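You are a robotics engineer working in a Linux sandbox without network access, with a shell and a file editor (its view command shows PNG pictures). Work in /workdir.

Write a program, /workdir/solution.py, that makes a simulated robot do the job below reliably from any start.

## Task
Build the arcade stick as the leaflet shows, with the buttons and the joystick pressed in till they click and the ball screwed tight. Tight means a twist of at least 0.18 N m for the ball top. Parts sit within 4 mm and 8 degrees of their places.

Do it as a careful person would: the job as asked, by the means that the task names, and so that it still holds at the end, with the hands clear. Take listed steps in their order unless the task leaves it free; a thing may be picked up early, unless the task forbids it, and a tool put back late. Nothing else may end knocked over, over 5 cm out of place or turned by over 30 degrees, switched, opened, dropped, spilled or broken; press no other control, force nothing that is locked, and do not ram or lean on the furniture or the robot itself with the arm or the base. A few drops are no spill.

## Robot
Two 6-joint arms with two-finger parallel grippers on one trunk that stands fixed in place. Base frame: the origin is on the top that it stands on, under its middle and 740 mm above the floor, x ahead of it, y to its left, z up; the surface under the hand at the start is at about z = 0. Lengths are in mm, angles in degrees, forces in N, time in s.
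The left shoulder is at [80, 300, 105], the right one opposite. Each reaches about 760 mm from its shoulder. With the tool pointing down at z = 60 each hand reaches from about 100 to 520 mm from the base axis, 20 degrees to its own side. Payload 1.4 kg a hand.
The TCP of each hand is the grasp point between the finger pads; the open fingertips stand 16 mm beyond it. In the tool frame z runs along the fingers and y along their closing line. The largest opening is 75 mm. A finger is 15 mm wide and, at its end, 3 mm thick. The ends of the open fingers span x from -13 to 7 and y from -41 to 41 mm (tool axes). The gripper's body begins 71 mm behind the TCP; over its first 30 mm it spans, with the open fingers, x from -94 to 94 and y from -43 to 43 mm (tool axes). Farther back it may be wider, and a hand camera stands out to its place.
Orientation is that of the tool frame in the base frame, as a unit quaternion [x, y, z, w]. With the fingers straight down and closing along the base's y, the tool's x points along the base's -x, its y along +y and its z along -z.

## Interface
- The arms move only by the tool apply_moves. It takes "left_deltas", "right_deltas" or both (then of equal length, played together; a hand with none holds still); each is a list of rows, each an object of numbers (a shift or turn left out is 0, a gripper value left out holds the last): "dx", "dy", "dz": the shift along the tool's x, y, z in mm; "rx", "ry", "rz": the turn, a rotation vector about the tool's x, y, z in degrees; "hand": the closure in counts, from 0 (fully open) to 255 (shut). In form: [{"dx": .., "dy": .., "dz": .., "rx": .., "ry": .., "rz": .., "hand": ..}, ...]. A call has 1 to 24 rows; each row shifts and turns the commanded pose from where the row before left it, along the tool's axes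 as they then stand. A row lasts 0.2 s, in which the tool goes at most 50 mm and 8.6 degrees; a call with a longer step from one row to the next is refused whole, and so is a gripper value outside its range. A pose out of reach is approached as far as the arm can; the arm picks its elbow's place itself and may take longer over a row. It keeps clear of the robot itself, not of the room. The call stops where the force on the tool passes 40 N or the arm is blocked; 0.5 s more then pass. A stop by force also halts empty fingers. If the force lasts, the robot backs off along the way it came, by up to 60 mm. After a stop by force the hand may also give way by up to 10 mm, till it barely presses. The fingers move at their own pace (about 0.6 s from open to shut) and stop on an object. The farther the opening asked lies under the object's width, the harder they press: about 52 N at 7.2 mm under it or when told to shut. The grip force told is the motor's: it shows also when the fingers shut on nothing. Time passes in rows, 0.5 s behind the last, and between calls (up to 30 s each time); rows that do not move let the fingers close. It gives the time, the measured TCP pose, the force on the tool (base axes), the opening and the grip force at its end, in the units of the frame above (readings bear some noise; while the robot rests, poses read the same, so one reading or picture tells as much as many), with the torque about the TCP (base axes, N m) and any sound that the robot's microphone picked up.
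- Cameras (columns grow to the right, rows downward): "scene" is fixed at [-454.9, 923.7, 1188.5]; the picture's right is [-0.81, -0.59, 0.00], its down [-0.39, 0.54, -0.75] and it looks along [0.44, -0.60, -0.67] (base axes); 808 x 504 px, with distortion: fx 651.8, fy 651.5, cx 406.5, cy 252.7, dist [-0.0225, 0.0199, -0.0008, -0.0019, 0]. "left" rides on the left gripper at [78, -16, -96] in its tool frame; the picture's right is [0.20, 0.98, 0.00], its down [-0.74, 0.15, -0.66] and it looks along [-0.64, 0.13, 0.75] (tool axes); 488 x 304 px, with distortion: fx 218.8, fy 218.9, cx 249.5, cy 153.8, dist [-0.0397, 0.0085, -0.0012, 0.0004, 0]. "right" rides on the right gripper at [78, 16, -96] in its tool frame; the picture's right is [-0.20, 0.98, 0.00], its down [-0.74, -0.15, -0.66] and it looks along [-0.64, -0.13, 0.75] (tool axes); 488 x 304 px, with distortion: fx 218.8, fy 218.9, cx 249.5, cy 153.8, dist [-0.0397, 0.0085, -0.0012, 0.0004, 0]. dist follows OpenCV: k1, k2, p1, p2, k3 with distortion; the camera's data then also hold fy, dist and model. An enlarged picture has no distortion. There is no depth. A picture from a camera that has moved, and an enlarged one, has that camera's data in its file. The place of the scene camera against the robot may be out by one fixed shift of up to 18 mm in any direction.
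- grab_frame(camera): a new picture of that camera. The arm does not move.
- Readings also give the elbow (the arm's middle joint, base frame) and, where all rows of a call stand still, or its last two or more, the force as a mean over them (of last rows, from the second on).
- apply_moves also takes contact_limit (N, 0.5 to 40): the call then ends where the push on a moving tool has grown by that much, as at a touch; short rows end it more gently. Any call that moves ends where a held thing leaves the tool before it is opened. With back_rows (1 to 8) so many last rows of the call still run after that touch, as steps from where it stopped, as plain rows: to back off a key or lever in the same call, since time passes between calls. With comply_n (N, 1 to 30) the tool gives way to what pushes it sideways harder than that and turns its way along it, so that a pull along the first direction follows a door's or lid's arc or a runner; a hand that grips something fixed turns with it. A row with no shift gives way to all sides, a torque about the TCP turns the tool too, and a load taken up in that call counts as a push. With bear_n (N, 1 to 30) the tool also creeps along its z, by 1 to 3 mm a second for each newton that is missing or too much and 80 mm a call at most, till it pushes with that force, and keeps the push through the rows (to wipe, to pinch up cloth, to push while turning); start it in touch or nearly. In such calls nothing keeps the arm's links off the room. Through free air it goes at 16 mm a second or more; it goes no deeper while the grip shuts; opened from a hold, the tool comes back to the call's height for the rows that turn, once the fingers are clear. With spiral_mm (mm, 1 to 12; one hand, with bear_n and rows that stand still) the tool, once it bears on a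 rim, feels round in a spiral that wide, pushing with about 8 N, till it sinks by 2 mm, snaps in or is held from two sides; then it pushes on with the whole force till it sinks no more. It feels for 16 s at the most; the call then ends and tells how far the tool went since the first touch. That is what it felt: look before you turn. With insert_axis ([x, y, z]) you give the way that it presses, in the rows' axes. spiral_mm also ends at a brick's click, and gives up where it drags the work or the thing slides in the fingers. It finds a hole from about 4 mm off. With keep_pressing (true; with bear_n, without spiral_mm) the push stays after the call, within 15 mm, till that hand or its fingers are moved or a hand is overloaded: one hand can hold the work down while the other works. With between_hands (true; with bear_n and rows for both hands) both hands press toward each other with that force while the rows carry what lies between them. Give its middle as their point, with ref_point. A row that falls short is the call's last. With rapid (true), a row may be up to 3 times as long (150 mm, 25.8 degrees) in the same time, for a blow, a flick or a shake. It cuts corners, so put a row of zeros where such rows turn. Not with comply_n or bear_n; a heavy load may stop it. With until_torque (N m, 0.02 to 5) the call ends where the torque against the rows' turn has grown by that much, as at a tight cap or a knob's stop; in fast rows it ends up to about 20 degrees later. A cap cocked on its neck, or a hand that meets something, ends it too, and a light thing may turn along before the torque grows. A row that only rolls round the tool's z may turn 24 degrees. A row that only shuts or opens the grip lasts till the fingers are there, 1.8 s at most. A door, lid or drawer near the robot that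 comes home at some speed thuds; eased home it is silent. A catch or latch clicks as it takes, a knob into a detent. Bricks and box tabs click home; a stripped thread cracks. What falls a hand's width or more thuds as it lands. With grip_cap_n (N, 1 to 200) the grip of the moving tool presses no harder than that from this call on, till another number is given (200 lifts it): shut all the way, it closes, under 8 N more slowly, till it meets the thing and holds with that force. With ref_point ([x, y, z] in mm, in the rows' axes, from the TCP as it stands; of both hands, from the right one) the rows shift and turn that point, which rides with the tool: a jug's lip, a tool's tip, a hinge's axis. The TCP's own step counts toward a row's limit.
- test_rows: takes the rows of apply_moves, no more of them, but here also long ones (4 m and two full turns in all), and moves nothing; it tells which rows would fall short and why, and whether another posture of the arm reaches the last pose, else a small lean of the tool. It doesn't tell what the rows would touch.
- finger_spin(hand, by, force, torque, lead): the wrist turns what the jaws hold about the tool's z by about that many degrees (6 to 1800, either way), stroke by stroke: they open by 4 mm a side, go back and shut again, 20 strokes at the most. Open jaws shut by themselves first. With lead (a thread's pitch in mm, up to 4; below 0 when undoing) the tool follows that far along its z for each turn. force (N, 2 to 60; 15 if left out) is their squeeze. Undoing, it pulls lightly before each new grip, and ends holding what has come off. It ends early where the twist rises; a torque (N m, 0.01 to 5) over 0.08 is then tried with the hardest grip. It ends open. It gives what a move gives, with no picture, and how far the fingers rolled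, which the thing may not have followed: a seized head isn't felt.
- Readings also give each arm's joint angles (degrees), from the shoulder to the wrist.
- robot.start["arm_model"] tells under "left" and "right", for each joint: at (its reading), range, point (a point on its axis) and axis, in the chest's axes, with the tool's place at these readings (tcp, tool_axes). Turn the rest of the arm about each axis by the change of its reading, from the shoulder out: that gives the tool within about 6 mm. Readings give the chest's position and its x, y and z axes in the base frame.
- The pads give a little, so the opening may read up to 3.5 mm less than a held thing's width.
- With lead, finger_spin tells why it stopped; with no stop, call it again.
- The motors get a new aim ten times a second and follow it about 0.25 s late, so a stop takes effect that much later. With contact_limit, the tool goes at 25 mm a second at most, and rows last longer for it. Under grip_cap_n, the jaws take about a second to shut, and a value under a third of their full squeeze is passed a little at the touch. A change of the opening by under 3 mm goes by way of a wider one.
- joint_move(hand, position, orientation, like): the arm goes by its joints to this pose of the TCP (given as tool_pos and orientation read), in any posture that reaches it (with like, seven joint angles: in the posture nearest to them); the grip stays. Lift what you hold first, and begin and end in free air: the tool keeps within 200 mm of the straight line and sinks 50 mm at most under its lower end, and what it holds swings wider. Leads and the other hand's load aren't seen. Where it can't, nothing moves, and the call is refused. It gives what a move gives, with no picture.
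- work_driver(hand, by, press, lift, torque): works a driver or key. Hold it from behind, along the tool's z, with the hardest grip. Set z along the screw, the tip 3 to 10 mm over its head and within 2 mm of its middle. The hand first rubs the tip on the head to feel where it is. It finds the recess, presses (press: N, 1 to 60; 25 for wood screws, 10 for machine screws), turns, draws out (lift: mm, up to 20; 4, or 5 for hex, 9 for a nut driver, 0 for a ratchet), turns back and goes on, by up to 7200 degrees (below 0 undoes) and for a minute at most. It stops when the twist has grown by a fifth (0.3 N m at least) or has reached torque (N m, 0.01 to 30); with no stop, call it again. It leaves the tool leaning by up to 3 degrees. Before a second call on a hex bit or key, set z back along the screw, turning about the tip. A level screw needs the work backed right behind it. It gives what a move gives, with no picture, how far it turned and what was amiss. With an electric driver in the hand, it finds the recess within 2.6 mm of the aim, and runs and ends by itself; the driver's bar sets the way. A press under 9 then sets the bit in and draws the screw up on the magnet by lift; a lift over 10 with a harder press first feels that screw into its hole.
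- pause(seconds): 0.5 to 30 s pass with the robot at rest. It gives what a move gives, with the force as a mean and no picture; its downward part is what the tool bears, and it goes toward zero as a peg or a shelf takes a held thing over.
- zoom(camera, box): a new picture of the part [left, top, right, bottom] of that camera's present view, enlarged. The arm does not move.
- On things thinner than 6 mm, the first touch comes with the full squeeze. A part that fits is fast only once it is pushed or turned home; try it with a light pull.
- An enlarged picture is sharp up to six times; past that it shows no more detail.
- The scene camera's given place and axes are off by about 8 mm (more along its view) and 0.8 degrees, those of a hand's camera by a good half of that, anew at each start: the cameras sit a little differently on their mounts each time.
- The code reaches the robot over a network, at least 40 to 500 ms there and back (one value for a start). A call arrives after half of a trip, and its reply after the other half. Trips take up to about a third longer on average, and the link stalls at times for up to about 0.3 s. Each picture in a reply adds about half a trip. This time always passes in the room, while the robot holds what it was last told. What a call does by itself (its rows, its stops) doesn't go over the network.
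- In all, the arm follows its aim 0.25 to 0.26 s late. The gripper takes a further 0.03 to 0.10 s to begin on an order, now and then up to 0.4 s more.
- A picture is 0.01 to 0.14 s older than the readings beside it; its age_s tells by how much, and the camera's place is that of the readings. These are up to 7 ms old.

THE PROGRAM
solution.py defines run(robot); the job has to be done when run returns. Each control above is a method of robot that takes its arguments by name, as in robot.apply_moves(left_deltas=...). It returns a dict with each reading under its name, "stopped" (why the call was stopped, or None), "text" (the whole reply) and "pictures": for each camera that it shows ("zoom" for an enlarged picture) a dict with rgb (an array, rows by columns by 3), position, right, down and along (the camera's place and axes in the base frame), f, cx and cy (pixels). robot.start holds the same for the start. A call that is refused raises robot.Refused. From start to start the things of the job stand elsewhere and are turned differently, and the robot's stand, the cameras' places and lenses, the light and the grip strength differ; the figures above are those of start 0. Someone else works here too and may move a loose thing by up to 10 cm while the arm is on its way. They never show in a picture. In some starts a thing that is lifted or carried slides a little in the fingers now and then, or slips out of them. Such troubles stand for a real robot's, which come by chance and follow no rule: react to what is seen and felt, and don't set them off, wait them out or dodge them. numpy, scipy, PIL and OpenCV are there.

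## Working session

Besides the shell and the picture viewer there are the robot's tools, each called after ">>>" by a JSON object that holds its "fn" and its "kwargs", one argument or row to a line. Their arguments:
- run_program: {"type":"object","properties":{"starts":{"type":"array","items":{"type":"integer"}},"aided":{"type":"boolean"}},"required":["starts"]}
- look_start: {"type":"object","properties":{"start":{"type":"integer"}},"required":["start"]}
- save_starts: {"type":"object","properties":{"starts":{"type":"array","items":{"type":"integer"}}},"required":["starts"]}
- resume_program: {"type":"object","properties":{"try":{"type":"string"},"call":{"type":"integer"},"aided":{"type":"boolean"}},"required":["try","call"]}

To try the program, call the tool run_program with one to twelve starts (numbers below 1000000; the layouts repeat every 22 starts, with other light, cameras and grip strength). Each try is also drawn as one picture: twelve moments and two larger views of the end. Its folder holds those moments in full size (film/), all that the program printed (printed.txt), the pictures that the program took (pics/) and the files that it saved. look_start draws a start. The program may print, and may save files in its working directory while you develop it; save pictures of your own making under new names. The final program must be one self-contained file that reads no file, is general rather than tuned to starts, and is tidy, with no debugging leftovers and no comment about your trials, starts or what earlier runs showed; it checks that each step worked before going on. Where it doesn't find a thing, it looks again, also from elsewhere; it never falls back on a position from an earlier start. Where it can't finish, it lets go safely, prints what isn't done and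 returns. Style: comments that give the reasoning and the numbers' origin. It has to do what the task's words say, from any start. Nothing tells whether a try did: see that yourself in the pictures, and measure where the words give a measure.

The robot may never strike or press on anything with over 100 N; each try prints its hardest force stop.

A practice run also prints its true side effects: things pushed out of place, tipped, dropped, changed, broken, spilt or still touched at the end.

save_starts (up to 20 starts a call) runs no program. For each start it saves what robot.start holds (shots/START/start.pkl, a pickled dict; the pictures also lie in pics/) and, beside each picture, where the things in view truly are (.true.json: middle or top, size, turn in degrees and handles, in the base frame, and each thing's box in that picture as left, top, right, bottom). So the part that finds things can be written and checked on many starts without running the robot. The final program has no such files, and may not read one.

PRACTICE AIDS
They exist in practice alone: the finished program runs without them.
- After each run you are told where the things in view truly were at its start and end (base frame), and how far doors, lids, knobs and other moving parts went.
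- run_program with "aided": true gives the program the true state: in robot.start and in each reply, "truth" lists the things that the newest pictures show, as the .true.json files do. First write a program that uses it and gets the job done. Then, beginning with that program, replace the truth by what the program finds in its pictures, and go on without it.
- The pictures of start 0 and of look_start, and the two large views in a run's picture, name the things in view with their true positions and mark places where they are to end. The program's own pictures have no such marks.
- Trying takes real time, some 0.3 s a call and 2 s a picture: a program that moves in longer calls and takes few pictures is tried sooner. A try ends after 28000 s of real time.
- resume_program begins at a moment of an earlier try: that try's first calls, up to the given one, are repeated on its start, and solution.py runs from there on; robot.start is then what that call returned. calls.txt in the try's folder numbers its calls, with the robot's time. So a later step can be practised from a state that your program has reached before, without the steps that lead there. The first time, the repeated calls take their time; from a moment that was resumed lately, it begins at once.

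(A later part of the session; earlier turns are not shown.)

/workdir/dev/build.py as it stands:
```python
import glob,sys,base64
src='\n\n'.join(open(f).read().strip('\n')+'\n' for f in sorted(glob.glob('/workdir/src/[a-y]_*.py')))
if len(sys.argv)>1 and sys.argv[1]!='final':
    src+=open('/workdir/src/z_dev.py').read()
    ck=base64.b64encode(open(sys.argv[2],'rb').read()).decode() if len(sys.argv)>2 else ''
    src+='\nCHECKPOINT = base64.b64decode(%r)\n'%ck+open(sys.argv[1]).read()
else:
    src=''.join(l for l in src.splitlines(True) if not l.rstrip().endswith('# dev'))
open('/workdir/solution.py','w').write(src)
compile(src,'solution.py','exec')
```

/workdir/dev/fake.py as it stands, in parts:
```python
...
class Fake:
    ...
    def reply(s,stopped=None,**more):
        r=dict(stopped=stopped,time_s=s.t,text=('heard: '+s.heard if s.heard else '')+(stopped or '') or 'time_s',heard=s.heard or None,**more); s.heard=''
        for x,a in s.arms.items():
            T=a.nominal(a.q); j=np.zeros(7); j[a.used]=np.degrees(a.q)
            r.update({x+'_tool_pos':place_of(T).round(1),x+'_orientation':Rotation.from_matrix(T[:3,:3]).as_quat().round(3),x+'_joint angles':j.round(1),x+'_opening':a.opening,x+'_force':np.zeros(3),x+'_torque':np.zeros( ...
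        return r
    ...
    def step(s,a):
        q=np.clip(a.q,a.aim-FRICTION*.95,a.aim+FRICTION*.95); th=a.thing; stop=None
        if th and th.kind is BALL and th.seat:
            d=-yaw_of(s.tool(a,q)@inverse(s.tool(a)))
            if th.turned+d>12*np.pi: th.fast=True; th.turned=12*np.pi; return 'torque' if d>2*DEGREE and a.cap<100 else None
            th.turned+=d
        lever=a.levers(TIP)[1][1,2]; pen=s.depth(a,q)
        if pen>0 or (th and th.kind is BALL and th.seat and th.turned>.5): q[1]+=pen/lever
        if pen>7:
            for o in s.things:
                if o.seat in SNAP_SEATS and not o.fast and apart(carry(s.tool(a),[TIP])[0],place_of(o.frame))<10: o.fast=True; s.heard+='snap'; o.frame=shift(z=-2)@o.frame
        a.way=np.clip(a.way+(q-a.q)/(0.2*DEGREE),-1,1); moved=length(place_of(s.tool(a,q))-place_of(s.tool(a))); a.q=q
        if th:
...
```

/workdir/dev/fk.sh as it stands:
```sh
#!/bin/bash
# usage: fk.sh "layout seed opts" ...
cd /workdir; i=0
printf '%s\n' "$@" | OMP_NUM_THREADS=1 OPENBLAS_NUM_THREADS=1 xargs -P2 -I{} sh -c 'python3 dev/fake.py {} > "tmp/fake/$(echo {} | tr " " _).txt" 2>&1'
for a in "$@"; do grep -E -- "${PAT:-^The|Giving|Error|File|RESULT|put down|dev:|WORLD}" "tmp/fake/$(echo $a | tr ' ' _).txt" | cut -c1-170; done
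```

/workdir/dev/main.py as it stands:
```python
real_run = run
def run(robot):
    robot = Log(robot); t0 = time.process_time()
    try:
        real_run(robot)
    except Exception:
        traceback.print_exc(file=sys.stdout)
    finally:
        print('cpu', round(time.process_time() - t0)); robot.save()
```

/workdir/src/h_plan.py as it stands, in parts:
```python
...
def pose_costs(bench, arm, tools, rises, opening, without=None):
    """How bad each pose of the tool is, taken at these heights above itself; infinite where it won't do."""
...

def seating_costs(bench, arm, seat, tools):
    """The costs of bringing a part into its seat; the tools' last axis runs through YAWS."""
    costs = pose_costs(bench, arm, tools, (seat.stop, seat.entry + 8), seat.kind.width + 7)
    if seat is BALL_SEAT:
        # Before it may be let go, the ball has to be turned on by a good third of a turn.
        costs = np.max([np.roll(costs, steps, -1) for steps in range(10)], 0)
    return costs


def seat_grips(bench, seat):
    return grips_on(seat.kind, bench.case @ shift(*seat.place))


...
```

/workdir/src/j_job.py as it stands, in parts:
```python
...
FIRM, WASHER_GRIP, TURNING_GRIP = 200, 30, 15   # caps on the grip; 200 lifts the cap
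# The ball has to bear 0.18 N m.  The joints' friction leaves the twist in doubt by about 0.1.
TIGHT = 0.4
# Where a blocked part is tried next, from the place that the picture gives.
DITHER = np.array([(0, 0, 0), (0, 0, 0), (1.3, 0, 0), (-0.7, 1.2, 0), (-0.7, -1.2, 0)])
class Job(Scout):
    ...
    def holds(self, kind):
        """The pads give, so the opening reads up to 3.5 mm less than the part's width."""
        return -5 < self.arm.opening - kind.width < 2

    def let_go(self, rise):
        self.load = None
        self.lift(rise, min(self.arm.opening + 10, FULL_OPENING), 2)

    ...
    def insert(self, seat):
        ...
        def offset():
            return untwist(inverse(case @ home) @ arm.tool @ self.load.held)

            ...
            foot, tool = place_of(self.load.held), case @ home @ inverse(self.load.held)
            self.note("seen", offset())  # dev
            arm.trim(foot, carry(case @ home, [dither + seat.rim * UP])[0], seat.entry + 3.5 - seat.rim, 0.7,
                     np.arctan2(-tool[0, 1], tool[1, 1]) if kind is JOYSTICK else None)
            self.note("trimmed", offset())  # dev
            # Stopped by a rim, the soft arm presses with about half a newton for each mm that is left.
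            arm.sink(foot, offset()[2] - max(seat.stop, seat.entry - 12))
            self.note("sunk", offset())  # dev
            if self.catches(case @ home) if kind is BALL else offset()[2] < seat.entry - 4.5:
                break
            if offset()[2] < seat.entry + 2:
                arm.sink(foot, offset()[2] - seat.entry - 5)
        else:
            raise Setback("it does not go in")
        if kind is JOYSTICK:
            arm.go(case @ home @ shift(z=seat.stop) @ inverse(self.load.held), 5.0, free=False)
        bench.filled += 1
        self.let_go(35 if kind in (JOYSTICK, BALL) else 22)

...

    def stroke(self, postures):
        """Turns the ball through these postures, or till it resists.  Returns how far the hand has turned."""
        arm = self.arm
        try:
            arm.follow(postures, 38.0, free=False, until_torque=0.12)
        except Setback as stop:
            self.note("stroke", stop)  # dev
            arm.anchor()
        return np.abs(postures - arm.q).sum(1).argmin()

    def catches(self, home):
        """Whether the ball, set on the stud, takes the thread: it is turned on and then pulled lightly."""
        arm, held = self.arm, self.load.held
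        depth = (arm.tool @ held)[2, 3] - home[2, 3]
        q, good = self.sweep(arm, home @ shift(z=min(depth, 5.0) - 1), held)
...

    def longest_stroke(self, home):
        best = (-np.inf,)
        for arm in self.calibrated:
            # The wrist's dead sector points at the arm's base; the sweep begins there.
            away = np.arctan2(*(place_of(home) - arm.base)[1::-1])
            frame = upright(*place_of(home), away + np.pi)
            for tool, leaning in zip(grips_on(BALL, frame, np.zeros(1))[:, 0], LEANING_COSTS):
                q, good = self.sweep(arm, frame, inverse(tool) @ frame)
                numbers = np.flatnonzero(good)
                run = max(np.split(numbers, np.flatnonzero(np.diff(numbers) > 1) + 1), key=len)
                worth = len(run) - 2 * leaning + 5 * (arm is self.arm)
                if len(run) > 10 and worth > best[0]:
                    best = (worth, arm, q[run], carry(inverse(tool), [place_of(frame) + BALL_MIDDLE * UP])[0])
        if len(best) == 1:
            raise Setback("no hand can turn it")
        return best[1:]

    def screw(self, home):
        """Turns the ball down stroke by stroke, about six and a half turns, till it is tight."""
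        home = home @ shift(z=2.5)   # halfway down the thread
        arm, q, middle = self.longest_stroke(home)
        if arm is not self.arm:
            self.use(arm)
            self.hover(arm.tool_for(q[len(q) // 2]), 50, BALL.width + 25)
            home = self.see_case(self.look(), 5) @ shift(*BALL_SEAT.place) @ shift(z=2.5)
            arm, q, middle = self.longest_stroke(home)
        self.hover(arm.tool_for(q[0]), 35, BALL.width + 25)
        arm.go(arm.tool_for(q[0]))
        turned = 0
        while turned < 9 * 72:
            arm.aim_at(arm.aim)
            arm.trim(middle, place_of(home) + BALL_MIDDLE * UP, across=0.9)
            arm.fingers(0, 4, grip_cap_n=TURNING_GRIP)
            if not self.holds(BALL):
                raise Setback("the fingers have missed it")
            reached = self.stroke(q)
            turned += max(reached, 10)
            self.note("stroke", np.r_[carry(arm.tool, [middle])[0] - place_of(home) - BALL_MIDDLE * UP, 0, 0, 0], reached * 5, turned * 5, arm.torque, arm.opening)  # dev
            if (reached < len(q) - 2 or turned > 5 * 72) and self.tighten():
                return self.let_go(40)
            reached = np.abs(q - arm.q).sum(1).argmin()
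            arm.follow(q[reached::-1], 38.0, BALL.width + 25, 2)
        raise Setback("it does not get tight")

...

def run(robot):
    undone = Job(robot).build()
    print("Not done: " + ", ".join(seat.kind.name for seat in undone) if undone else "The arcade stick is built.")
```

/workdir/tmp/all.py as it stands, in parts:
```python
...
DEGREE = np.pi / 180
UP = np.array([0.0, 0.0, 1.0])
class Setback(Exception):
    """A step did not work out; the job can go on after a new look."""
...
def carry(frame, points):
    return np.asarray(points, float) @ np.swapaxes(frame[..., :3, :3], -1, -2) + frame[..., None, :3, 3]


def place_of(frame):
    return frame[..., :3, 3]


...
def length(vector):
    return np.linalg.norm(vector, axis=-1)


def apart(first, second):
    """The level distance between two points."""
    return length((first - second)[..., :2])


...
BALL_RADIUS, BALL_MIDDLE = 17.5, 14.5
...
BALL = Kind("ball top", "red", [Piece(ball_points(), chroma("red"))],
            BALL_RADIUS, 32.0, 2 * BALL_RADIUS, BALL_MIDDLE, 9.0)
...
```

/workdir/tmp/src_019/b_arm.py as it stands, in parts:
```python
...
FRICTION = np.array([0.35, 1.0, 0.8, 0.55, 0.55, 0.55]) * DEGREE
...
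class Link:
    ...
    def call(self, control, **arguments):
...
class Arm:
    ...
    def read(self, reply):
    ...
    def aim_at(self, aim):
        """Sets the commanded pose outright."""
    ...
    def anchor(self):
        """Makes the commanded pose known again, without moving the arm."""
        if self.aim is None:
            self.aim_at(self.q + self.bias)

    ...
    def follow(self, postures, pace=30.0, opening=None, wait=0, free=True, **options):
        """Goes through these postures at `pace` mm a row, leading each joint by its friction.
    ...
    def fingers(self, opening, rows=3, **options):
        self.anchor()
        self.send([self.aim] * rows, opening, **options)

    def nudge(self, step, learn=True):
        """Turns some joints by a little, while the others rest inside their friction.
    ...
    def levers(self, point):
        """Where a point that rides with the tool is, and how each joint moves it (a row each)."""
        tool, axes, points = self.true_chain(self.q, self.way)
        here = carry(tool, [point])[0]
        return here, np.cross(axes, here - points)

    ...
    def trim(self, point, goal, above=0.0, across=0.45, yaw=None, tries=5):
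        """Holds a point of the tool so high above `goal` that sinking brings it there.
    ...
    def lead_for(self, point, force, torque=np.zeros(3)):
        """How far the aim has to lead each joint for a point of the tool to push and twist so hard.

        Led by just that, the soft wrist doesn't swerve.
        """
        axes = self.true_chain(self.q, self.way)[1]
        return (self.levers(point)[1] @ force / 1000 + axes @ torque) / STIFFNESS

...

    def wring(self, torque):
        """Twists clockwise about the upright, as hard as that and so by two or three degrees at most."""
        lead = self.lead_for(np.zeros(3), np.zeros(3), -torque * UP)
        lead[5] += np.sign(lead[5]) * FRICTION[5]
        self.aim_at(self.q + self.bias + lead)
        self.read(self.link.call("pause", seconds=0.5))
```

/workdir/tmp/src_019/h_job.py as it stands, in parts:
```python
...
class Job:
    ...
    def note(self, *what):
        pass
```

>>> {"fn": "resume_program", "kwargs": {
  "try": "020_start1",
  "call": 553,
  "aided": true
}}

```text
start 1: the program ran to its end; ended at 1255 s after 134 calls; force stops 0; side effects: none; picture: runs/021_start1/film.png
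truly, at the start (base frame, mm): arcade stick case middle [325.0, -27.0, 26.0], turned -89.0 degrees; dust washer middle [271.0, 185.0, 15.0], turned -100.0 degrees; shaft sleeve middle [202.0, -115.0, 16.0], turned -12.0 degrees; joystick unit middle [464.0, 199.0, 37.0], turned -131.0 degrees; ball top middle [113.0, 170.0, 16.0], turned 3.0 degrees; red arcade button middle [477.0, -5.0, 15.0], turned -49.0 degrees; yellow arcade button middle [264.0, -240.0, 15.0], turned 35.0 degrees; green arcade button middle [323.0, -270.0, 15.0], turned 97.0 degrees; blue arcade button middle [471.0, -268.0, 15.0], turned 3.0 degrees; green arcade button middle [206.0, -342.0, 15.0], turned -6.0 degrees; blue arcade button middle [413.0, -243.0, 15.0], turned 156.0 degrees; red arcade button middle [479.0, -126.0, 15.0], turned 96.0 degrees; yellow arcade button middle [426.0, -356.0, 15.0], turned -169.0 degrees; small orange button middle [145.0, -28.0, 15.0], turned 26.0 degrees; small purple button middle [488.0, 67.0, 15.0], turned -170.0 degrees; boot stick middle [367.0, 319.0, 29.0], turned -90.0 degrees
truly, at the end (base frame, mm): arcade stick case middle [326.0, -26.0, 26.0], turned -89.0 degrees; dust washer middle [315.0, 62.0, 55.0], turned -102.0 degrees; shaft sleeve middle [315.0, 61.0, 72.0], turned 102.0 degrees; joystick unit middle [315.0, 61.0, 61.0], turned -179.0 degrees; ball top middle [315.0, 61.0, 103.0], turned -44.0 degrees; red arcade button middle [291.0, -96.0, 45.0], turned -45.0 degrees; yellow arcade button middle [334.0, -53.0, 45.0], turned 90.0 degrees; green arcade button middle [335.0, -95.0, 45.0], turned 136.0 degrees; blue arcade button middle [290.0, -54.0, 45.0], turned -13.0 degrees; green arcade button middle [278.0, -12.0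, 45.0], turned 14.0 degrees; blue arcade button middle [323.0, -137.0, 45.0], turned -149.0 degrees; red arcade button middle [322.0, -11.0, 45.0], turned 91.0 degrees; yellow arcade button middle [279.0, -138.0, 45.0], turned -134.0 degrees; small orange button middle [386.0, -53.0, 45.0], turned 61.0 degrees; small purple button middle [387.0, -95.0, 45.0], turned 166.0 degrees; boot stick middle [367.0, 319.0, 29.0], turned -90.0 degrees
.4] q6 -4.2 [0.16, -0.2, 0.28] 32.4
      true  [([325.0, -27.0, 26.0], -89.0, 0), ([314.0, 61.0, 103.0], -23.0, 0)]
wring 0.5 gave 0.68 lag [ 0.3 -0.  -0.  -0.   0.1 -2.8] q6 -4.8 [0.19, -0.31, 0.32] 32.4
      true  [([325.0, -27.0, 26.0], -89.0, 0), ([314.0, 61.0, 103.0], -24.0, 0)]
wring 0.5 gave 0.8 lag [ 0.2 -0.   0.  -0.  -0.  -2.7] q6 -5.5 [0.18, -0.21, 0.34] 32.4
      true  [([325.0, -27.0, 26.0], -89.0, 0), ([314.0, 61.0, 103.0], -24.0, 0)]
wring 0.5 gave 0.79 lag [ 0.3 -0.   0.1 -0.1 -0.  -2.7] q6 -6.2 [0.13, -0.24, 0.33] 32.4
      true  [([325.0, -27.0, 26.0], -89.0, 0), ([314.0, 61.0, 103.0], -25.0, 0)]
wring 0.6 gave 0.94 lag [ 0.3 -0.   0.  -0.1 -0.  -3.2] q6 -7.0 [0.14, -0.21, 0.39] 32.4
      true  [([325.0, -27.0, 26.0], -89.0, 0), ([314.0, 61.0, 103.0], -26.0, 0)]
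wring 0.6 gave 0.95 lag [ 0.4  0.  -0.  -0.   0.1 -3.1] q6 -7.9 [0.07, -0.19, 0.38] 32.4
      true  [([325.0, -27.0, 26.0], -89.0, 0), ([314.0, 61.0, 103.0], -27.0, 0)]
wring 0.6 gave 1.02 lag [ 0.3 -0.   0.  -0.1 -0.  -3.1] q6 -8.8 [0.07, -0.24, 0.4] 32.4
      true  [([325.0, -27.0, 26.0], -89.0, 0), ([314.0, 61.0, 103.0], -28.0, 0)]
wring 0.8 gave 1.43 lag [ 0.4  0.  -0.  -0.   0.  -3.9] q6 -10.1 [0.11, -0.22, 0.52] 32.4
      true  [([325.0, -27.0, 26.0], -89.0, 0), ([314.0, 61.0, 103.0], -29.0, 0)]
wring 0.8 gave 1.38 lag [ 0.4 -0.  -0.  -0.1  0.  -3.9] q6 -11.3 [0.15, -0.18, 0.53] 32.4
      true  [([325.0, -27.0, 26.0], -89.0, 0), ([314.0, 61.0, 103.0], -31.0, 0)]
wring 0.8 gave 1.38 lag [ 0.4  0.  -0.1 -0.  -0.  -3.9] q6 -12.5 [0.15, -0.24, 0.55] 32.4
      true  [([325.0, -27.0, 26.0], -89.0, 0), ([314.0, 61.0, 103.0], -32.0, 0)]
wring 1.0 gave 2.12 lag [ 0.5 -0.  -0.  -0.2 -0.  -4.4] q6 -14.4 [0.15, -0.36, 0.6] 32.4
      true  [([325.0, -27.0, 26.0], -89.0, 0), ([314.0, 61.0, 103.0], -34.0, 0)]
wring 1.0 gave 2.01 lag [ 0.5 -0.  -0.  -0.2 -0.  -4.5] q6 -16.2 [0.17, -0.45, 0.66] 32.4
      true  [([325.0, -27.0, 26.0], -89.0, 0), ([314.0, 61.0, 103.0], -36.0, 0)]
wring 1.0 gave 1.79 lag [ 0.5  0.  -0.  -0.2 -0.1 -4.7] q6 -17.7 [0.1, -0.38, 0.67] 32.4
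      true  [([325.0, -27.0, 26.0], -89.0, 0), ([314.0, 61.0, 103.0], -38.0, 0)]
wring 1.3 gave 3.53 lag [ 0.6 -0.  -0.  -0.3 -0.  -4.8] q6 -20.9 [0.1, -0.43, 0.69] 32.4
      true  [([326.0, -27.0, 26.0], -89.0, 0), ([314.0, 61.0, 103.0], -41.0, 0)]
wring 1.3 gave 3.16 lag [ 0.6  0.  -0.  -0.2 -0.1 -5.2] q6 -23.7 [0.03, -0.53, 0.78] 32.4
      true  [([326.0, -26.0, 26.0], -89.0, 0), ([315.0, 61.0, 103.0], -44.0, 0)]
```

```bash
cd /workdir; head -c 6000 runs/021_start1/printed.txt
```

```text
range [ 110.1 -111.5] [-118.  118.]
0 0 lag [-0.2  1.2 -0.7  0.4  0.1 -0.5] T [-0.01, 0.0, 0.02]
0 15 lag [ 0.2  1.1 -0.7  0.3 -0.7 -0.5] T [0.09, 0.08, 0.04]
0 30 lag [ 0.3  1.1 -0.8  0.4 -0.5 -0.9] T [0.09, 0.08, 0.06]
0 45 lag [ 0.4  1.  -0.7  0.3 -0.3 -0.8] T [0.07, 0.04, 0.02]
0 60 lag [ 0.3  1.3 -1.   0.7  0.4 -0.7] T [-0.09, -0.03, 0.05]
0 75 lag [ 0.3  1.  -0.6  0.3 -0.4 -0.3] T [-0.1, -0.05, 0.06]
0 90 lag [ 0.3  1.  -0.6  0.4  0.4 -0.7] T [0.02, 0.04, 0.05]
0 105 lag [ 0.4  1.1 -0.8  0.5 -0.4 -0.5] T [0.08, -0.07, 0.04]
0 120 lag [ 0.3 -1.1  1.1 -0.7  0.5 -0.8] T [-0.01, 0.08, 0.02]
0 135 lag [ 0.3 -1.   1.  -0.7 -0.4 -0.7] T [0.07, -0.07, 0.05]
0 150 lag [ 0.3 -1.2  1.3 -0.9  0.6 -0.9] T [0.01, -0.12, 0.06]
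0 165 lag [ 0.3 -1.2  1.3 -0.9  0.6 -0.8] T [-0.02, -0.12, 0.08]
0 180 lag [ 0.3 -1.1  1.2 -0.9  0.6 -0.7] T [-0.08, -0.13, 0.06]
0 195 lag [ 0.3 -1.2  1.3 -1.   0.6 -0.8] T [-0.11, -0.08, 0.08]
0 210 lag [-0.2 -1.   1.  -0.8  0.5 -0.6] T [-0.06, -0.03, 0.06]
      true  [([325.0, -27.0, 26.0], -89.0, 0), ([314.0, 61.0, 103.0], 68.0, 0)]
1 0 lag [-0.2  1.  -0.9  0.5 -0.3 -0.5] T [0.03, -0.06, 0.04]
1 15 lag [ 0.3  0.7 -0.6  0.2 -0.9 -0.3] T [-0.01, -0.08, 0.07]
1 30 lag [ 0.4  0.9 -0.9  0.5 -0.6 -0.6] T [-0.08, -0.02, 0.09]
1 45 lag [ 0.5  0.9 -0.8  0.4 -0.3 -1. ] T [0.07, -0.01, 0.11]
1 60 lag [ 0.5  0.8 -0.7  0.5  0.3 -1.4] T [0.06, 0.05, 0.17]
1 75 lag [ 0.4  0.9 -0.8  0.6 -0.5 -1. ] T [-0.01, -0.02, 0.12]
1 90 lag [ 0.6  0.8 -0.7  0.7 -0.3 -2.1] T [0.07, -0.06, 0.25]
1 105 lag [ 0.6  0.8 -0.6  0.7  0.6 -2.7] T [-0.08, 0.0, 0.35]
      true  [([325.0, -27.0, 26.0], -89.0, 0), ([314.0, 61.0, 103.0], -20.0, 0)]
wring 0.2 gave 0.28 lag [ 0.1  0.  -0.   0.1  0.  -1.4] q6 -1.5 [0.04, -0.02, 0.19] 32.4
      true  [([325.0, -27.0, 26.0], -89.0, 0), ([314.0, 61.0, 103.0], -20.0, 0)]
wring 0.2 gave 0.18 lag [ 0.1  0.  -0.  -0.  -0.  -1.5] q6 -1.7 [0.07, -0.05, 0.17] 32.4
      true  [([325.0, -27.0, 26.0], -89.0, 0), ([314.0, 61.0, 103.0], -20.0, 0)]
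wring 0.3 gave 0.33 lag [ 0.2 -0.   0.  -0.   0.  -1.9] q6 -2.0 [0.16, -0.2, 0.21] 32.4
      true  [([325.0, -27.0, 26.0], -89.0, 0), ([314.0, 61.0, 103.0], -20.0, 0)]
wring 0.3 gave 0.33 lag [ 0.1 -0.   0.  -0.  -0.  -2. ] q6 -2.3 [0.18, -0.19, 0.19] 32.4
      true  [([325.0, -27.0, 26.0], -89.0, 0), ([314.0, 61.0, 103.0], -21.0, 0)]
wring 0.3 gave 0.38 lag [ 0.2 -0.   0.  -0.   0.  -1.9] q6 -2.7 [0.15, -0.23, 0.27] 32.4
      true  [([325.0, -27.0, 26.0], -89.0, 0), ([314.0, 61.0, 103.0], -21.0, 0)]
wring 0.4 gave 0.58 lag [ 0.1  0.  -0.  -0.  -0.  -2.4] q6 -3.1 [0.14, -0.18, 0.24] 32.4
      true  [([325.0, -27.0, 26.0], -89.0, 0), ([314.0, 61.0, 103.0], -22.0, 0)]
wring 0.4 gave 0.56 lag [ 0.3  0.  -0.  -0.   0.1 -2.3] q6 -3.7 [0.19, -0.23, 0.23] 32.4
      true  [([325.0, -27.0, 26.0], -89.0, 0), ([314.0, 61.0, 103.0], -22.0, 0)]
wring 0.4 gave 0.6 lag [ 0.2 -0.  -0.  -0.1 -0.1 -2.4] q6 -4.2 [0.16, -0.2, 0.28] 32.4
      true  [([325.0, -27.0, 26.0], -89.0, 0), ([314.0, 61.0, 103.0], -23.0, 0)]
wring 0.5 gave 0.68 lag [ 0.3 -0.  -0.  -0.   0.1 -2.8] q6 -4.8 [0.19, -0.31, 0.32] 32.4
      true  [([325.0, -27.0, 26.0], -89.0, 0), ([314.0, 61.0, 103.0], -24.0, 0)]
wring 0.5 gave 0.8 lag [ 0.2 -0.   0.  -0.  -0.  -2.7] q6 -5.5 [0.18, -0.21, 0.34] 32.4
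      true  [([325.0, -27.0, 26.0], -89.0, 0), ([314.0, 61.0, 103.0], -24.0, 0)]
wring 0.5 gave 0.79 lag [ 0.3 -0.   0.1 -0.1 -0.  -2.7] q6 -6.2 [0.13, -0.24, 0.33] 32.4
      true  [([325.0, -27.0, 26.0], -89.0, 0), ([314.0, 61.0, 103.0], -25.0, 0)]
wring 0.6 gave 0.94 lag [ 0.3 -0.   0.  -0.1 -0.  -3.2] q6 -7.0 [0.14, -0.21, 0.39] 32.4
      true  [([325.0, -27.0, 26.0], -89.0, 0), ([314.0, 61.0, 103.0], -26.0, 0)]
wring 0.6 gave 0.95 lag [ 0.4  0.  -0.  -0.   0.1 -3.1] q6 -7.9 [0.07, -0.19, 0.38] 32.4
      true  [([325.0, -27.0, 26.0], -89.0, 0), ([314.0, 61.0, 103.0], -27.0, 0)]
wring 0.6 gave 1.02 lag [ 0.3 -0.   0.  -0.1 -0.  -3.1] q6 -8.8 [0.07, -0.24, 0.4] 32.4
      true  [([325.0, -27.0, 26.0], -89.0, 0), ([314.0, 61.0, 103.0], -28.0, 0)]
wring 0.8 gave 1.43 lag [ 0.4  0.  -0.  -0.   0.  -3.9] q6 -10.1 [0.11, -0.22, 0.52] 32.4
      true  [([325.0, -27.0, 26.0], -89.0, 0), ([314.0, 61.0, 103.0], -29.0, 0)]
wring 0.8 gave 1.38 lag [ 0.4 -0.  -0.  -0.1  0.  -3.9] q6 -11.3 [0.15, -0.18, 0.53] 32.4
      true  [([325.0, -27.0, 26.0], -89.0, 0), ([314.0, 61.0, 103.0], -31.0, 0)]
wring 0.8 gave 1.38 lag [ 0.4  0.  -0.1 -0.  -0.  -3.9] q6 -12.5 [0.15, -0.24, 0.55] 32.4
      true  [([325.0, -27.0, 26.0], -89.0, 0), ([314.0, 61.0, 103.0], -32.0, 0)]
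wring 1.0 gave 2.12 lag [ 0.5 -0.  -0.  -0.2 -0.  -4.4] q6 -14.4 [0.15, -0.36, 0.6] 32.4
      true  [([325.0, -27.0, 26.0], -89.0, 0), ([314.0, 61.0, 103.0], -34.0, 0)]
wring 1.0 gave 2.01 lag [ 0.5 -0.  -0.  -0.2 -0.  -4.5] q6 -16.2 [0.17, -0.45, 0.66] 32.4
      true  [([325.0, -27.0, 26.0], -89.0, 0), ([314.0, 61.0, 103.0], -36.0, 0)]
wring 1.0 gave 1.79 lag [ 0.5  0.  -0.  -0.2 -0.1 -4.7] q6 -17.7 [0.1, -0.38, 0.67] 32.4
      true  [([325.0, -27.0, 26.0], -89.0, 0), ([314.0, 61.0, 103.0], -38.0, 0)]
wring 1.3 gave 3.53 lag [ 0.6 -0.  -0.  -0.3 -0.  -4.8] q6 -20.9 [0.1, -0.43, 0.69] 32.4
      true  [([326.0, -27.0, 26.0], -89.0, 0), ([314.0, 61.0, 103.0], -41.0, 0)]
wring 1.3 gave 3.16 lag [ 0.6  0.  -0.  -0.2 -0.1 -5.2] q6 -23.7 [0.03, -0.53, 0.78] 32.4
      true  [([326.0, -26.0, 26.0], -89.0, 0), ([315.0, 61.0, 103.0], -44.0, 0)]
```

```bash
cd /workdir; df -h . | tail -1; du -sh runs; python3 - <<'E'
import re
p='src/j_job.py'; s=open(p).read()
s=s.replace('''# The ball has to bear 0.18 N m.  The joints' friction leaves the twist in doubt by about 0.1.
TIGHT = 0.4
''','''# The ball has to bear 0.18 N m.  The reading has up to 0.1 of the wrist's own friction in it,
# and as much again is margin.
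TIGHT = 0.38
''')
a=s.index('    def stroke(self, postures):'); b=s.index('    def longest_stroke')
s=s[:a]+'''    def stroke(self, postures):
        """Turns the ball through these postures, or till it resists.  Returns how many it has passed.

        The light grip slips at about 0.3 N m, so the stroke cannot strip the thread or turn the case.
        """
        arm = self.arm
        try:
            arm.follow(postures, 38.0, free=False, until_torque=0.25, grip_cap_n=TURNING_GRIP)
        except Setback as stop:
            self.note("stroke", stop)  # dev
            arm.anchor()
        return np.abs(postures - arm.q).sum(1).argmin()

'''+s[b:]
s=s.replace('''            if self.catches(case @ home) if kind is BALL else offset()[2] < seat.entry - 4.5:
                break
''','''            # The ball goes on by 4 mm only, too little to tell by its height.
            if offset()[2] < seat.entry - (1 if kind is BALL else 4.5) and (kind is not BALL or arm.pinned(foot)):
                break
''')
a=s.index('        turned = 0\n'); b=s.index('def run(robot)')
s=s[:a]+'''        turned, resisted = 0, False
        while turned < 9 * 72:
            arm.aim_at(arm.aim)
            arm.trim(middle, place_of(home) + BALL_MIDDLE * UP, across=0.9)
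            arm.fingers(0, 4, grip_cap_n=TURNING_GRIP)
            if not self.holds(BALL):
                raise Setback("the fingers have missed it")
            # Tested here, at a stroke's start, the wrist has all its range left for twisting.
            if (resisted or turned > 5.5 * 72) and self.tighten():
                return self.let_go(40)
            reached = self.stroke(q[np.abs(q - arm.q).sum(1).argmin():])
            turned, resisted = turned + max(reached, 10), np.abs(q[-1] - arm.q).max() > 10 * DEGREE
            self.note("stroke", np.r_[carry(arm.tool, [middle])[0] - place_of(home) - BALL_MIDDLE * UP, 0, 0, 0], reached * 5, turned * 5, arm.torque, arm.opening)  # dev
            arm.follow(q[np.abs(q - arm.q).sum(1).argmin()::-1], 38.0, BALL.width + 25, 2)
        raise Setback("it does not get tight")

    def tighten(self):
        """Twists the ball with a firm grip, a few degrees at a time, till it has borne TIGHT three times running."""
        arm, borne = self.arm, []
        arm.fingers(0, 3, grip_cap_n=FIRM)
        while len(borne) < 20:
            # The pads and the thread creep, so about two thirds of what is asked are left to read.
            borne.append(arm.wring(2 * TIGHT))
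            self.note("wrung", np.round(arm.torque, 2).tolist(), arm.opening, round(arm.q[5] / DEGREE, 1))  # dev
            if borne[-1] < TIGHT / 2 or min(([0, 0] + borne)[-3:]) >= TIGHT:
                break
        arm.aim_at(arm.q + arm.bias)
        return min(borne[-3:]) >= TIGHT and self.holds(BALL)


'''+s[b:]
open(p,'w').write(s)
p='src/b_arm.py'; s=open(p).read()
a=s.index('    def wring(')
s=s[:a]+'''    def pinned(self, point):
        """Whether something holds a point of the tool from the sides, as a stud holds what sits on it.

        The wrist is led 6 mm one way and 12 back, with 3 N at the most.
        """
        places, per_mm = [], np.eye(6)[4] / length(self.levers(point)[1][4])
        for step in (6, -12):
            self.nudge(step * per_mm, False)
            places.append(self.levers(point)[0])
        print("dev: pinned", apart(*places), self.force)  # dev
        self.nudge(apart(*places) / 2 * per_mm, False)
        return apart(*places) < 7.5

    def wring(self, torque):
        """Twists clockwise about the upright, with that torque at most; returns what the thing bears at rest."""
        lead = self.lead_for(np.zeros(3), np.zeros(3), -torque * UP)
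        lead[5] += np.sign(lead[5]) * FRICTION[5]
        self.aim_at(self.q + self.bias + lead)
        self.read(self.link.call("pause", seconds=0.5))
        return self.torque[2]
'''
open(p,'w').write(s)
p='src/h_plan.py'; s=open(p).read()
a=s.index('def seating_costs'); b=s.index('def seat_grips')
s=s[:a]+'''def seating_costs(bench, arm, seat, tools):
    return pose_costs(bench, arm, tools, (seat.stop, seat.entry + 8), seat.kind.width + 7)


'''+s[b:]
open(p,'w').write(s)
# toy world: torque reading and a pinned ball
p='dev/fake.py'; s=open(p).read()
s=s.replace("x+'_torque':np.zeros(3)}","x+'_torque':np.array([0,0,.5 if a.thing and a.thing.kind is BALL and a.thing.fast else .05])}")
s=s.replace("        if th and th.kind is BALL and th.seat:\n","        if th and th.kind is BALL and th.seat:\n            if abs(q-a.q)[[0,1,2,3,5]].max()<.3*DEGREE: q[4]=a.q[4]+.2*(q[4]-a.q[4])\n")
open(p,'w').write(s)
E
python3 dev/build.py dev/main.py; PAT="^The|Giving|Error|File|RESULT|put down|dev:|WORLD|wrung" dev/fk.sh "1 1" "2 2 drop=0.1 move=0.2 slide=0.2"
```

```text
/dev/vda        252G  1.9G   80G   3% /
432M	runs
The purple button: the case does not show.
dev: pinned 4.94235216941427 [0. 0. 0.]
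 724.4 [379] wrung [0.0, 0.0, 0.05] 33.5 107.6
 738.6 [388] wrung [0.0, 0.0, 0.5] 33.5 112.0
 740.9 [390] wrung [0.0, 0.0, 0.5] 33.5 112.0
 743.2 [392] wrung [0.0, 0.0, 0.5] 33.5 112.0
The arcade stick is built.
RESULT ['1', '1'] t 755 []
WORLD: slide
WORLD: slide
WORLD: slide
WORLD: rests shaft sleeve [233.  273.1  15.5] 0 164
The shaft sleeve: the left arm was stopped: the held thing left the tool.
WORLD: slide
dev: pinned 5.004778817989544 [0. 0. 0.]
 761.0 [390] wrung [0.0, 0.0, 0.05] 33.5 106.7
 775.2 [399] wrung [0.0, 0.0, 0.5] 33.5 111.1
 777.5 [401] wrung [0.0, 0.0, 0.5] 33.5 111.1
 779.8 [403] wrung [0.0, 0.0, 0.5] 33.5 111.1
The arcade stick is built.
RESULT ['2', '2', 'drop=0.1', 'move=0.2', 'slide=0.2'] t 792 []
```

>>> {"fn": "run_program", "kwargs": {
  "starts": [44,45,46,47,48,49,50,51,52,53,54,55],
  "aided": true
}}

```text
start 44: the program ran to its end; ended at 164 s after 96 calls; force stops 0; side effects: none; picture: runs/022_start44/film.png
truly, at the start (base frame, mm): arcade stick case middle [324.0, -23.0, 26.0], turned -91.0 degrees; dust washer middle [312.0, 155.0, 15.0], turned -88.0 degrees; shaft sleeve middle [74.0, 100.0, 16.0], turned -1.0 degrees; joystick unit middle [342.0, 240.0, 37.0], turned 146.0 degrees; ball top middle [476.0, 164.0, 16.0], turned -176.0 degrees; red arcade button middle [216.0, -325.0, 15.0], turned 105.0 degrees; yellow arcade button middle [325.0, -408.0, 15.0], turned -10.0 degrees; green arcade button middle [187.0, -183.0, 15.0], turned 138.0 degrees; blue arcade button middle [329.0, -251.0, 15.0], turned -27.0 degrees; green arcade button middle [383.0, -389.0, 15.0], turned 73.0 degrees; blue arcade button middle [270.0, -330.0, 15.0], turned 99.0 degrees; red arcade button middle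 [478.0, -247.0, 15.0], turned 75.0 degrees; yellow arcade button middle [187.0, 58.0, 15.0], turned 104.0 degrees; small orange button middle [135.0, 259.0, 15.0], turned 76.0 degrees; small purple button middle [448.0, -163.0, 15.0], turned 109.0 degrees; boot stick middle [367.0, 319.0, 29.0], turned -90.0 degrees
truly, at the end (base frame, mm): arcade stick case middle [324.0, -23.0, 26.0], turned -91.0 degrees; dust washer middle [312.0, 155.0, 15.0], turned -88.0 degrees; shaft sleeve middle [74.0, 100.0, 16.0], turned -1.0 degrees; joystick unit middle [342.0, 240.0, 37.0], turned 146.0 degrees; ball top middle [476.0, 164.0, 16.0], turned -176.0 degrees; red arcade button middle [216.0, -325.0, 15.0], turned 105.0 degrees; yellow arcade button middle [325.0, -408.0, 15.0], turned -10.0 degrees; green arcade button middle [187.0, -183.0, 15.0], turned 138.0 degrees; blue arcade button middle [329.0, -251.0, 15.0], turned -27.0 degrees; green arcade button middle [383.0, -389.0, 15.0], turned 73.0 degrees; blue arcade button middle [270.0, -330.0, 15.0], turned 99.0 degrees; red arcade button middle [478.0, -247.0, 15.0], turned 75.0 degrees; yellow arcade button middle [187.0, 58.0, 15.0], turned 104.0 degrees; small orange button middle [135.0, 259.0, 15.0], turned 76.0 degrees; small purple button middle [448.0, -163.0, 15.0], turned 109.0 degrees; sound card middle [237.0, 366.0, 38.0], turned -90.0 degrees
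joint_move was refused: it found no way there; nothing moved.
 123.5 [64] SETBACK
 127.5 [66] --- orange button left 9.4 False [142.9 259.1  15. ] pitch 0
   [67] apply_moves: left hand out of reach, approached as far as the arm can: row 1 (row 1: the arm would meet the robot's body; short by 9.0 mm and 3.0 degrees)
 128.9 [69] seen [-0.8  0.2  0. ] 2.2
   [70] apply_moves: left hand out of reach, approached as far as the arm can: row 11 (row 11: the arm would meet the robot's body; short by 13.0 mm and 2.0 degrees)
The orange button: joint_move was refused: it found no way there; nothing moved.
 132.7 [71] SETBACK
 136.6 [73] --- orange button left 9.6 False [142.1 259.2  15. ] pitch 0
   [74] apply_moves: left hand out of reach, approached as far as the arm can: row 2 (row 2: the arm would meet the robot's body; short by 12.0 mm and 6.0 degrees)
 138.3 [76] seen [1.9 1.  0. ] 2.2
   [77] apply_moves: left hand out of reach, approached as far as the arm can: row 11 (row 11: the arm would meet the robot's body; short by 14.0 mm and 2.0 degrees)
The orange button: joint_move was refused: it found no way there; nothing moved.
 142.0 [78] SETBACK
 145.9 [80] --- orange button left 9.4 False [144.  260.2  15. ] pitch 0
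   [81] apply_moves: left hand out of reach, approached as far as the arm can: row 2 (row 2: the arm would meet the robot's body; short by 7.0 mm and 4.0 degrees)
 147.6 [83] seen [0.3 0.4 0. ] 2.2
   [84] apply_moves: left hand out of reach, approached as far as the arm can: row 2 (row 2: joint 4 at its end (1 is at the shoulder); short by 6.0 mm and 2.0 degrees)
The orange button: joint_move was refused: it found no way there; nothing moved.
 149.5 [85] SETBACK
 151.8 [87] --- orange button left 9.4 False [144.3 260.6  15. ] pitch 0
   [88] apply_moves: left hand out of reach, approached as far as the arm can: row 3 (row 3: the arm would meet the robot's body; short by 10.0 mm and 6.0 degrees)
 153.7 [90] seen [-0.7 -0.1  0. ] 2.2
   [91] apply_moves: left hand out of reach, approached as far as the arm can: row 2 (row 2: joint 4 at its end (1 is at the shoulder); short by 16.0 mm and 7.0 degrees)
The orange button: joint_move was refused: it found no way there; nothing moved.
 155.6 [92] SETBACK
Giving up: the orange button could not be fitted.
Not done: orange button, purple button, red button, yellow button, green button, blue button, green button, blue button, red button, yellow button, joystick, dust washer, shaft sleeve, ball top
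cpu 28

start 45: the program ran to its end; ended at 717 s after 460 calls; force stops 0; side effects: none; picture: runs/022_start45/film.png
truly, at the start (base frame, mm): arcade stick case middle [325.0, -27.0, 26.0], turned -89.0 degrees; shaft sleeve middle [202.0, -115.0, 16.0], turned -12.0 degrees; joystick unit middle [464.0, 199.0, 37.0], turned -131.0 degrees; ball top middle [113.0, 170.0, 16.0], turned 3.0 degrees; red arcade button middle [477.0, -5.0, 15.0], turned -49.0 degrees; yellow arcade button middle [264.0, -240.0, 15.0], turned 35.0 degrees; green arcade button middle [323.0, -270.0, 15.0], turned 97.0 degrees; blue arcade button middle [471.0, -268.0, 15.0], turned 3.0 degrees; green arcade button middle [206.0, -342.0, 15.0], turned -6.0 degrees; blue arcade button middle [413.0, -243.0, 15.0], turned 156.0 degrees; red arcade button middle [479.0, -126.0, 15.0], turned 96.0 degrees; yellow arcade button middle [426.0, -356.0, 15.0], turned -169.0 degrees; small orange button middle [145.0, -28.0, 15.0], turned 26.0 degrees; small purple button middle [488.0, 67.0, 15.0], turned -170.0 degrees; boot stick middle [367.0, 319.0, 29.0], turned -90.0 degrees; memory module middle [367.0, 355.0, 28.0], turned -90.0 degrees
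truly, at the end (base frame, mm): arcade stick case middle [325.0, -27.0, 26.0], turned -89.0 degrees; dust washer middle [314.0, 62.0, 85.0], turned -122.0 degrees; shaft sleeve middle [202.0, -115.0, 16.0], turned -12.0 degrees; joystick unit middle [314.0, 61.0, 61.0], turned -179.0 degrees; ball top middle [113.0, 170.0, 16.0], turned 3.0 degrees; red arcade button middle [291.0, -96.0, 45.0], turned -4.0 degrees; yellow arcade button middle [334.0, -54.0, 45.0], turned 96.0 degrees; green arcade button middle [334.0, -96.0, 45.0], turned 112.0 degrees; blue arcade button middle [290.0, -54.0, 45.0], turned 49.0 degrees; green arcade button middle [277.0, -13.0, 45.0], turned 10.0 degrees; blue arcade button middle [323.0, -138.0, 45.0], turned -159.0 degrees; red arcade button middle [321.0, -12.0, 45.0], turned -23.0 degrees; yellow arcade button middle [279.0, -139.0, 45.0], turned -123.0 degrees; small orange button middle [386.0, -53.0, 45.0], turned -78.0 degrees; small purple button middle [386.0, -95.0, 45.0], turned 27.0 degrees; sound card middle [237.0, 366.0, 38.0], turned -90.0 degrees
e [-0.6  0.9  0.1  0.1 -0.2  0.1] F [ 0.1  0.3 -3.7]
 578.3 [365] seen [-0.6  1.1 30.9  0.8  0.5  0.1] F [ 0.1  0.3 -3.7]
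 582.4 [369] trimmed [ 1.6 -0.5 30.4  0.5  0.1  0.1] F [ 0.5 -0.6 -1.2]
 584.4 [371] sunk [-0.3  1.3 17.2  2.2  1.8  0.1] F [-1.3  1.1 -1.1]
The joystick: the case does not show.
 589.4 [374] SETBACK
The joystick: the case does not show.
 594.9 [378] SETBACK
 603.5 [383] case [-0.4  1.  -0.3  0.1  0.2 -0. ] F [-2.8  2.1 -2.2]
 603.5 [384] case [ 0.8  0.7 -0.1 -0.   0.1 -0.1] F [-2.8  2.1 -2.2]
 603.5 [384] seated 0.60 n 107 [ 1.3  0.5  3.  -0.4 -0.9  0.2]
 610.6 [387] pressed [-0.4 -1.6  0.3  0.   0.   0. ] 8 F [-0.4  1.6  7.4]
   [388] apply_moves: heard: snap
 612.0 [388] pressed [-0.3 -1.2 -0.7  0.   0.   0. ] 11 F [-0.8  2.6 11.1]
 615.7 [390] --- dust washer left 1.0 True [272.9 187.   15. ] pitch 6
 619.0 [393] seen [-3.2 -1.9  0. ] 2.3
 628.6 [399] gripped [ 1.9  0.4 -0.2 -0.1 -0.   0.1] 36.5 F [-1.2  0.6  0.4]
 631.2 [401] held 0.93 n 37 [ 1.6 -1.3 -0.8 -0.4 -0.8  0. ]
 631.2 [401] case [-1.2  0.8  0.4  0.1  0.  -0.2] F [-3.3  2.7 -2.2]
 633.3 [403] held 0.95 n 53 [-0.   0.2  0.2  0.  -0.1  0. ]
 633.3 [403] case [-0.1  1.7 -0.1  0.2 -0.   0. ] F [ 0.2 -0.3  2.1]
 633.3 [403] seen [-0.  -0.8 51.7 -0.1 -0.4 -0.4] F [ 0.2 -0.3  2.1]
 641.2 [411] trimmed [ 0.5 -0.4 48.5  0.5 -0.1 -0.4] F [-1.5  1.4 -0.3]
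 643.1 [413] sunk [ 0.1  0.2 31.5  1.8  2.6 -0.4] F [-2.2  1.6  0.1]
The dust washer: the case does not show.
 645.5 [415] SETBACK
 655.7 [420] case [-0.9  1.1 -0.6  0.1 -0.1  0.1] F [-3.2  2.6 -2.1]
The dust washer: the case does not show.
 655.7 [421] SETBACK
 664.9 [426] case [-1.1  0.9 -0.6  0.1 -0.1  0.1] F [-3.   2.3 -2. ]
The dust washer: the case does not show.
 664.9 [427] SETBACK
 673.8 [432] case [-1.3  1.  -0.7  0.2 -0.   0.1] F [-3.5  2.2 -2.7]
The dust washer: the case does not show.
 673.8 [433] SETBACK
 682.6 [438] case [-1.3  1.  -0.7  0.2  0.   0.1] F [-2.   2.4 -1.3]
The dust washer: the case does not show.
 682.6 [439] SETBACK
 691.5 [444] case [-1.   0.7 -0.4  0.1 -0.   0.1] F [-3.7  1.8 -1.6]
The dust washer: the case does not show.
 691.5 [445] SETBACK
 700.2 [450] case [-1.   1.  -0.3  0.1 -0.   0.1] F [-3.   1.6 -2.2]
The dust washer: the case does not show.
 700.2 [451] SETBACK
 709.3 [456] case [-1.3  1.1 -0.7  0.2  0.   0.1] F [-2.9  2.6 -2.1]
The dust washer: the case does not show.
 709.3 [457] SETBACK
Giving up: the dust washer could not be fitted.
Not done: dust washer, shaft sleeve, ball top
cpu 71

start 46: the program ran to its end; ended at 196 s after 94 calls; force stops 0; side effects: stick menu1 is still touched; picture: runs/022_start46/film.png
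truly, at the start (base frame, mm): arcade stick case middle [345.0, 23.0, 26.0], turned -91.0 degrees; dust washer middle [447.0, 206.0, 15.0], turned -79.0 degrees; shaft sleeve middle [217.0, 305.0, 16.0], turned 28.0 degrees; joystick unit middle [482.0, 98.0, 37.0], turned 171.0 degrees; ball top middle [121.0, 115.0, 16.0], turned -174.0 degrees; red arcade button middle [146.0, -195.0, 15.0], turned 40.0 degrees; yellow arcade button middle [210.0, -147.0, 15.0], turned -50.0 degrees; green arcade button middle [411.0, -276.0, 15.0], turned 156.0 degrees; blue arcade button middle [487.0, 22.0, 15.0], turned 164.0 degrees; green arcade button middle [377.0, -350.0, 15.0], turned 3.0 degrees; blue arcade button middle [487.0, -212.0, 15.0], turned -148.0 degrees; red arcade button middle [319.0, -286.0, 15.0], turned -112.0 degrees; yellow arcade button middle [301.0, -179.0, 15.0], turned -166.0 degrees; small orange button middle [194.0, 226.0, 15.0], turned 58.0 degrees; small purple button middle [193.0, 108.0, 15.0], turned -175.0 degrees; boot stick middle [367.0, 369.0, 29.0], turned -90.0 degrees
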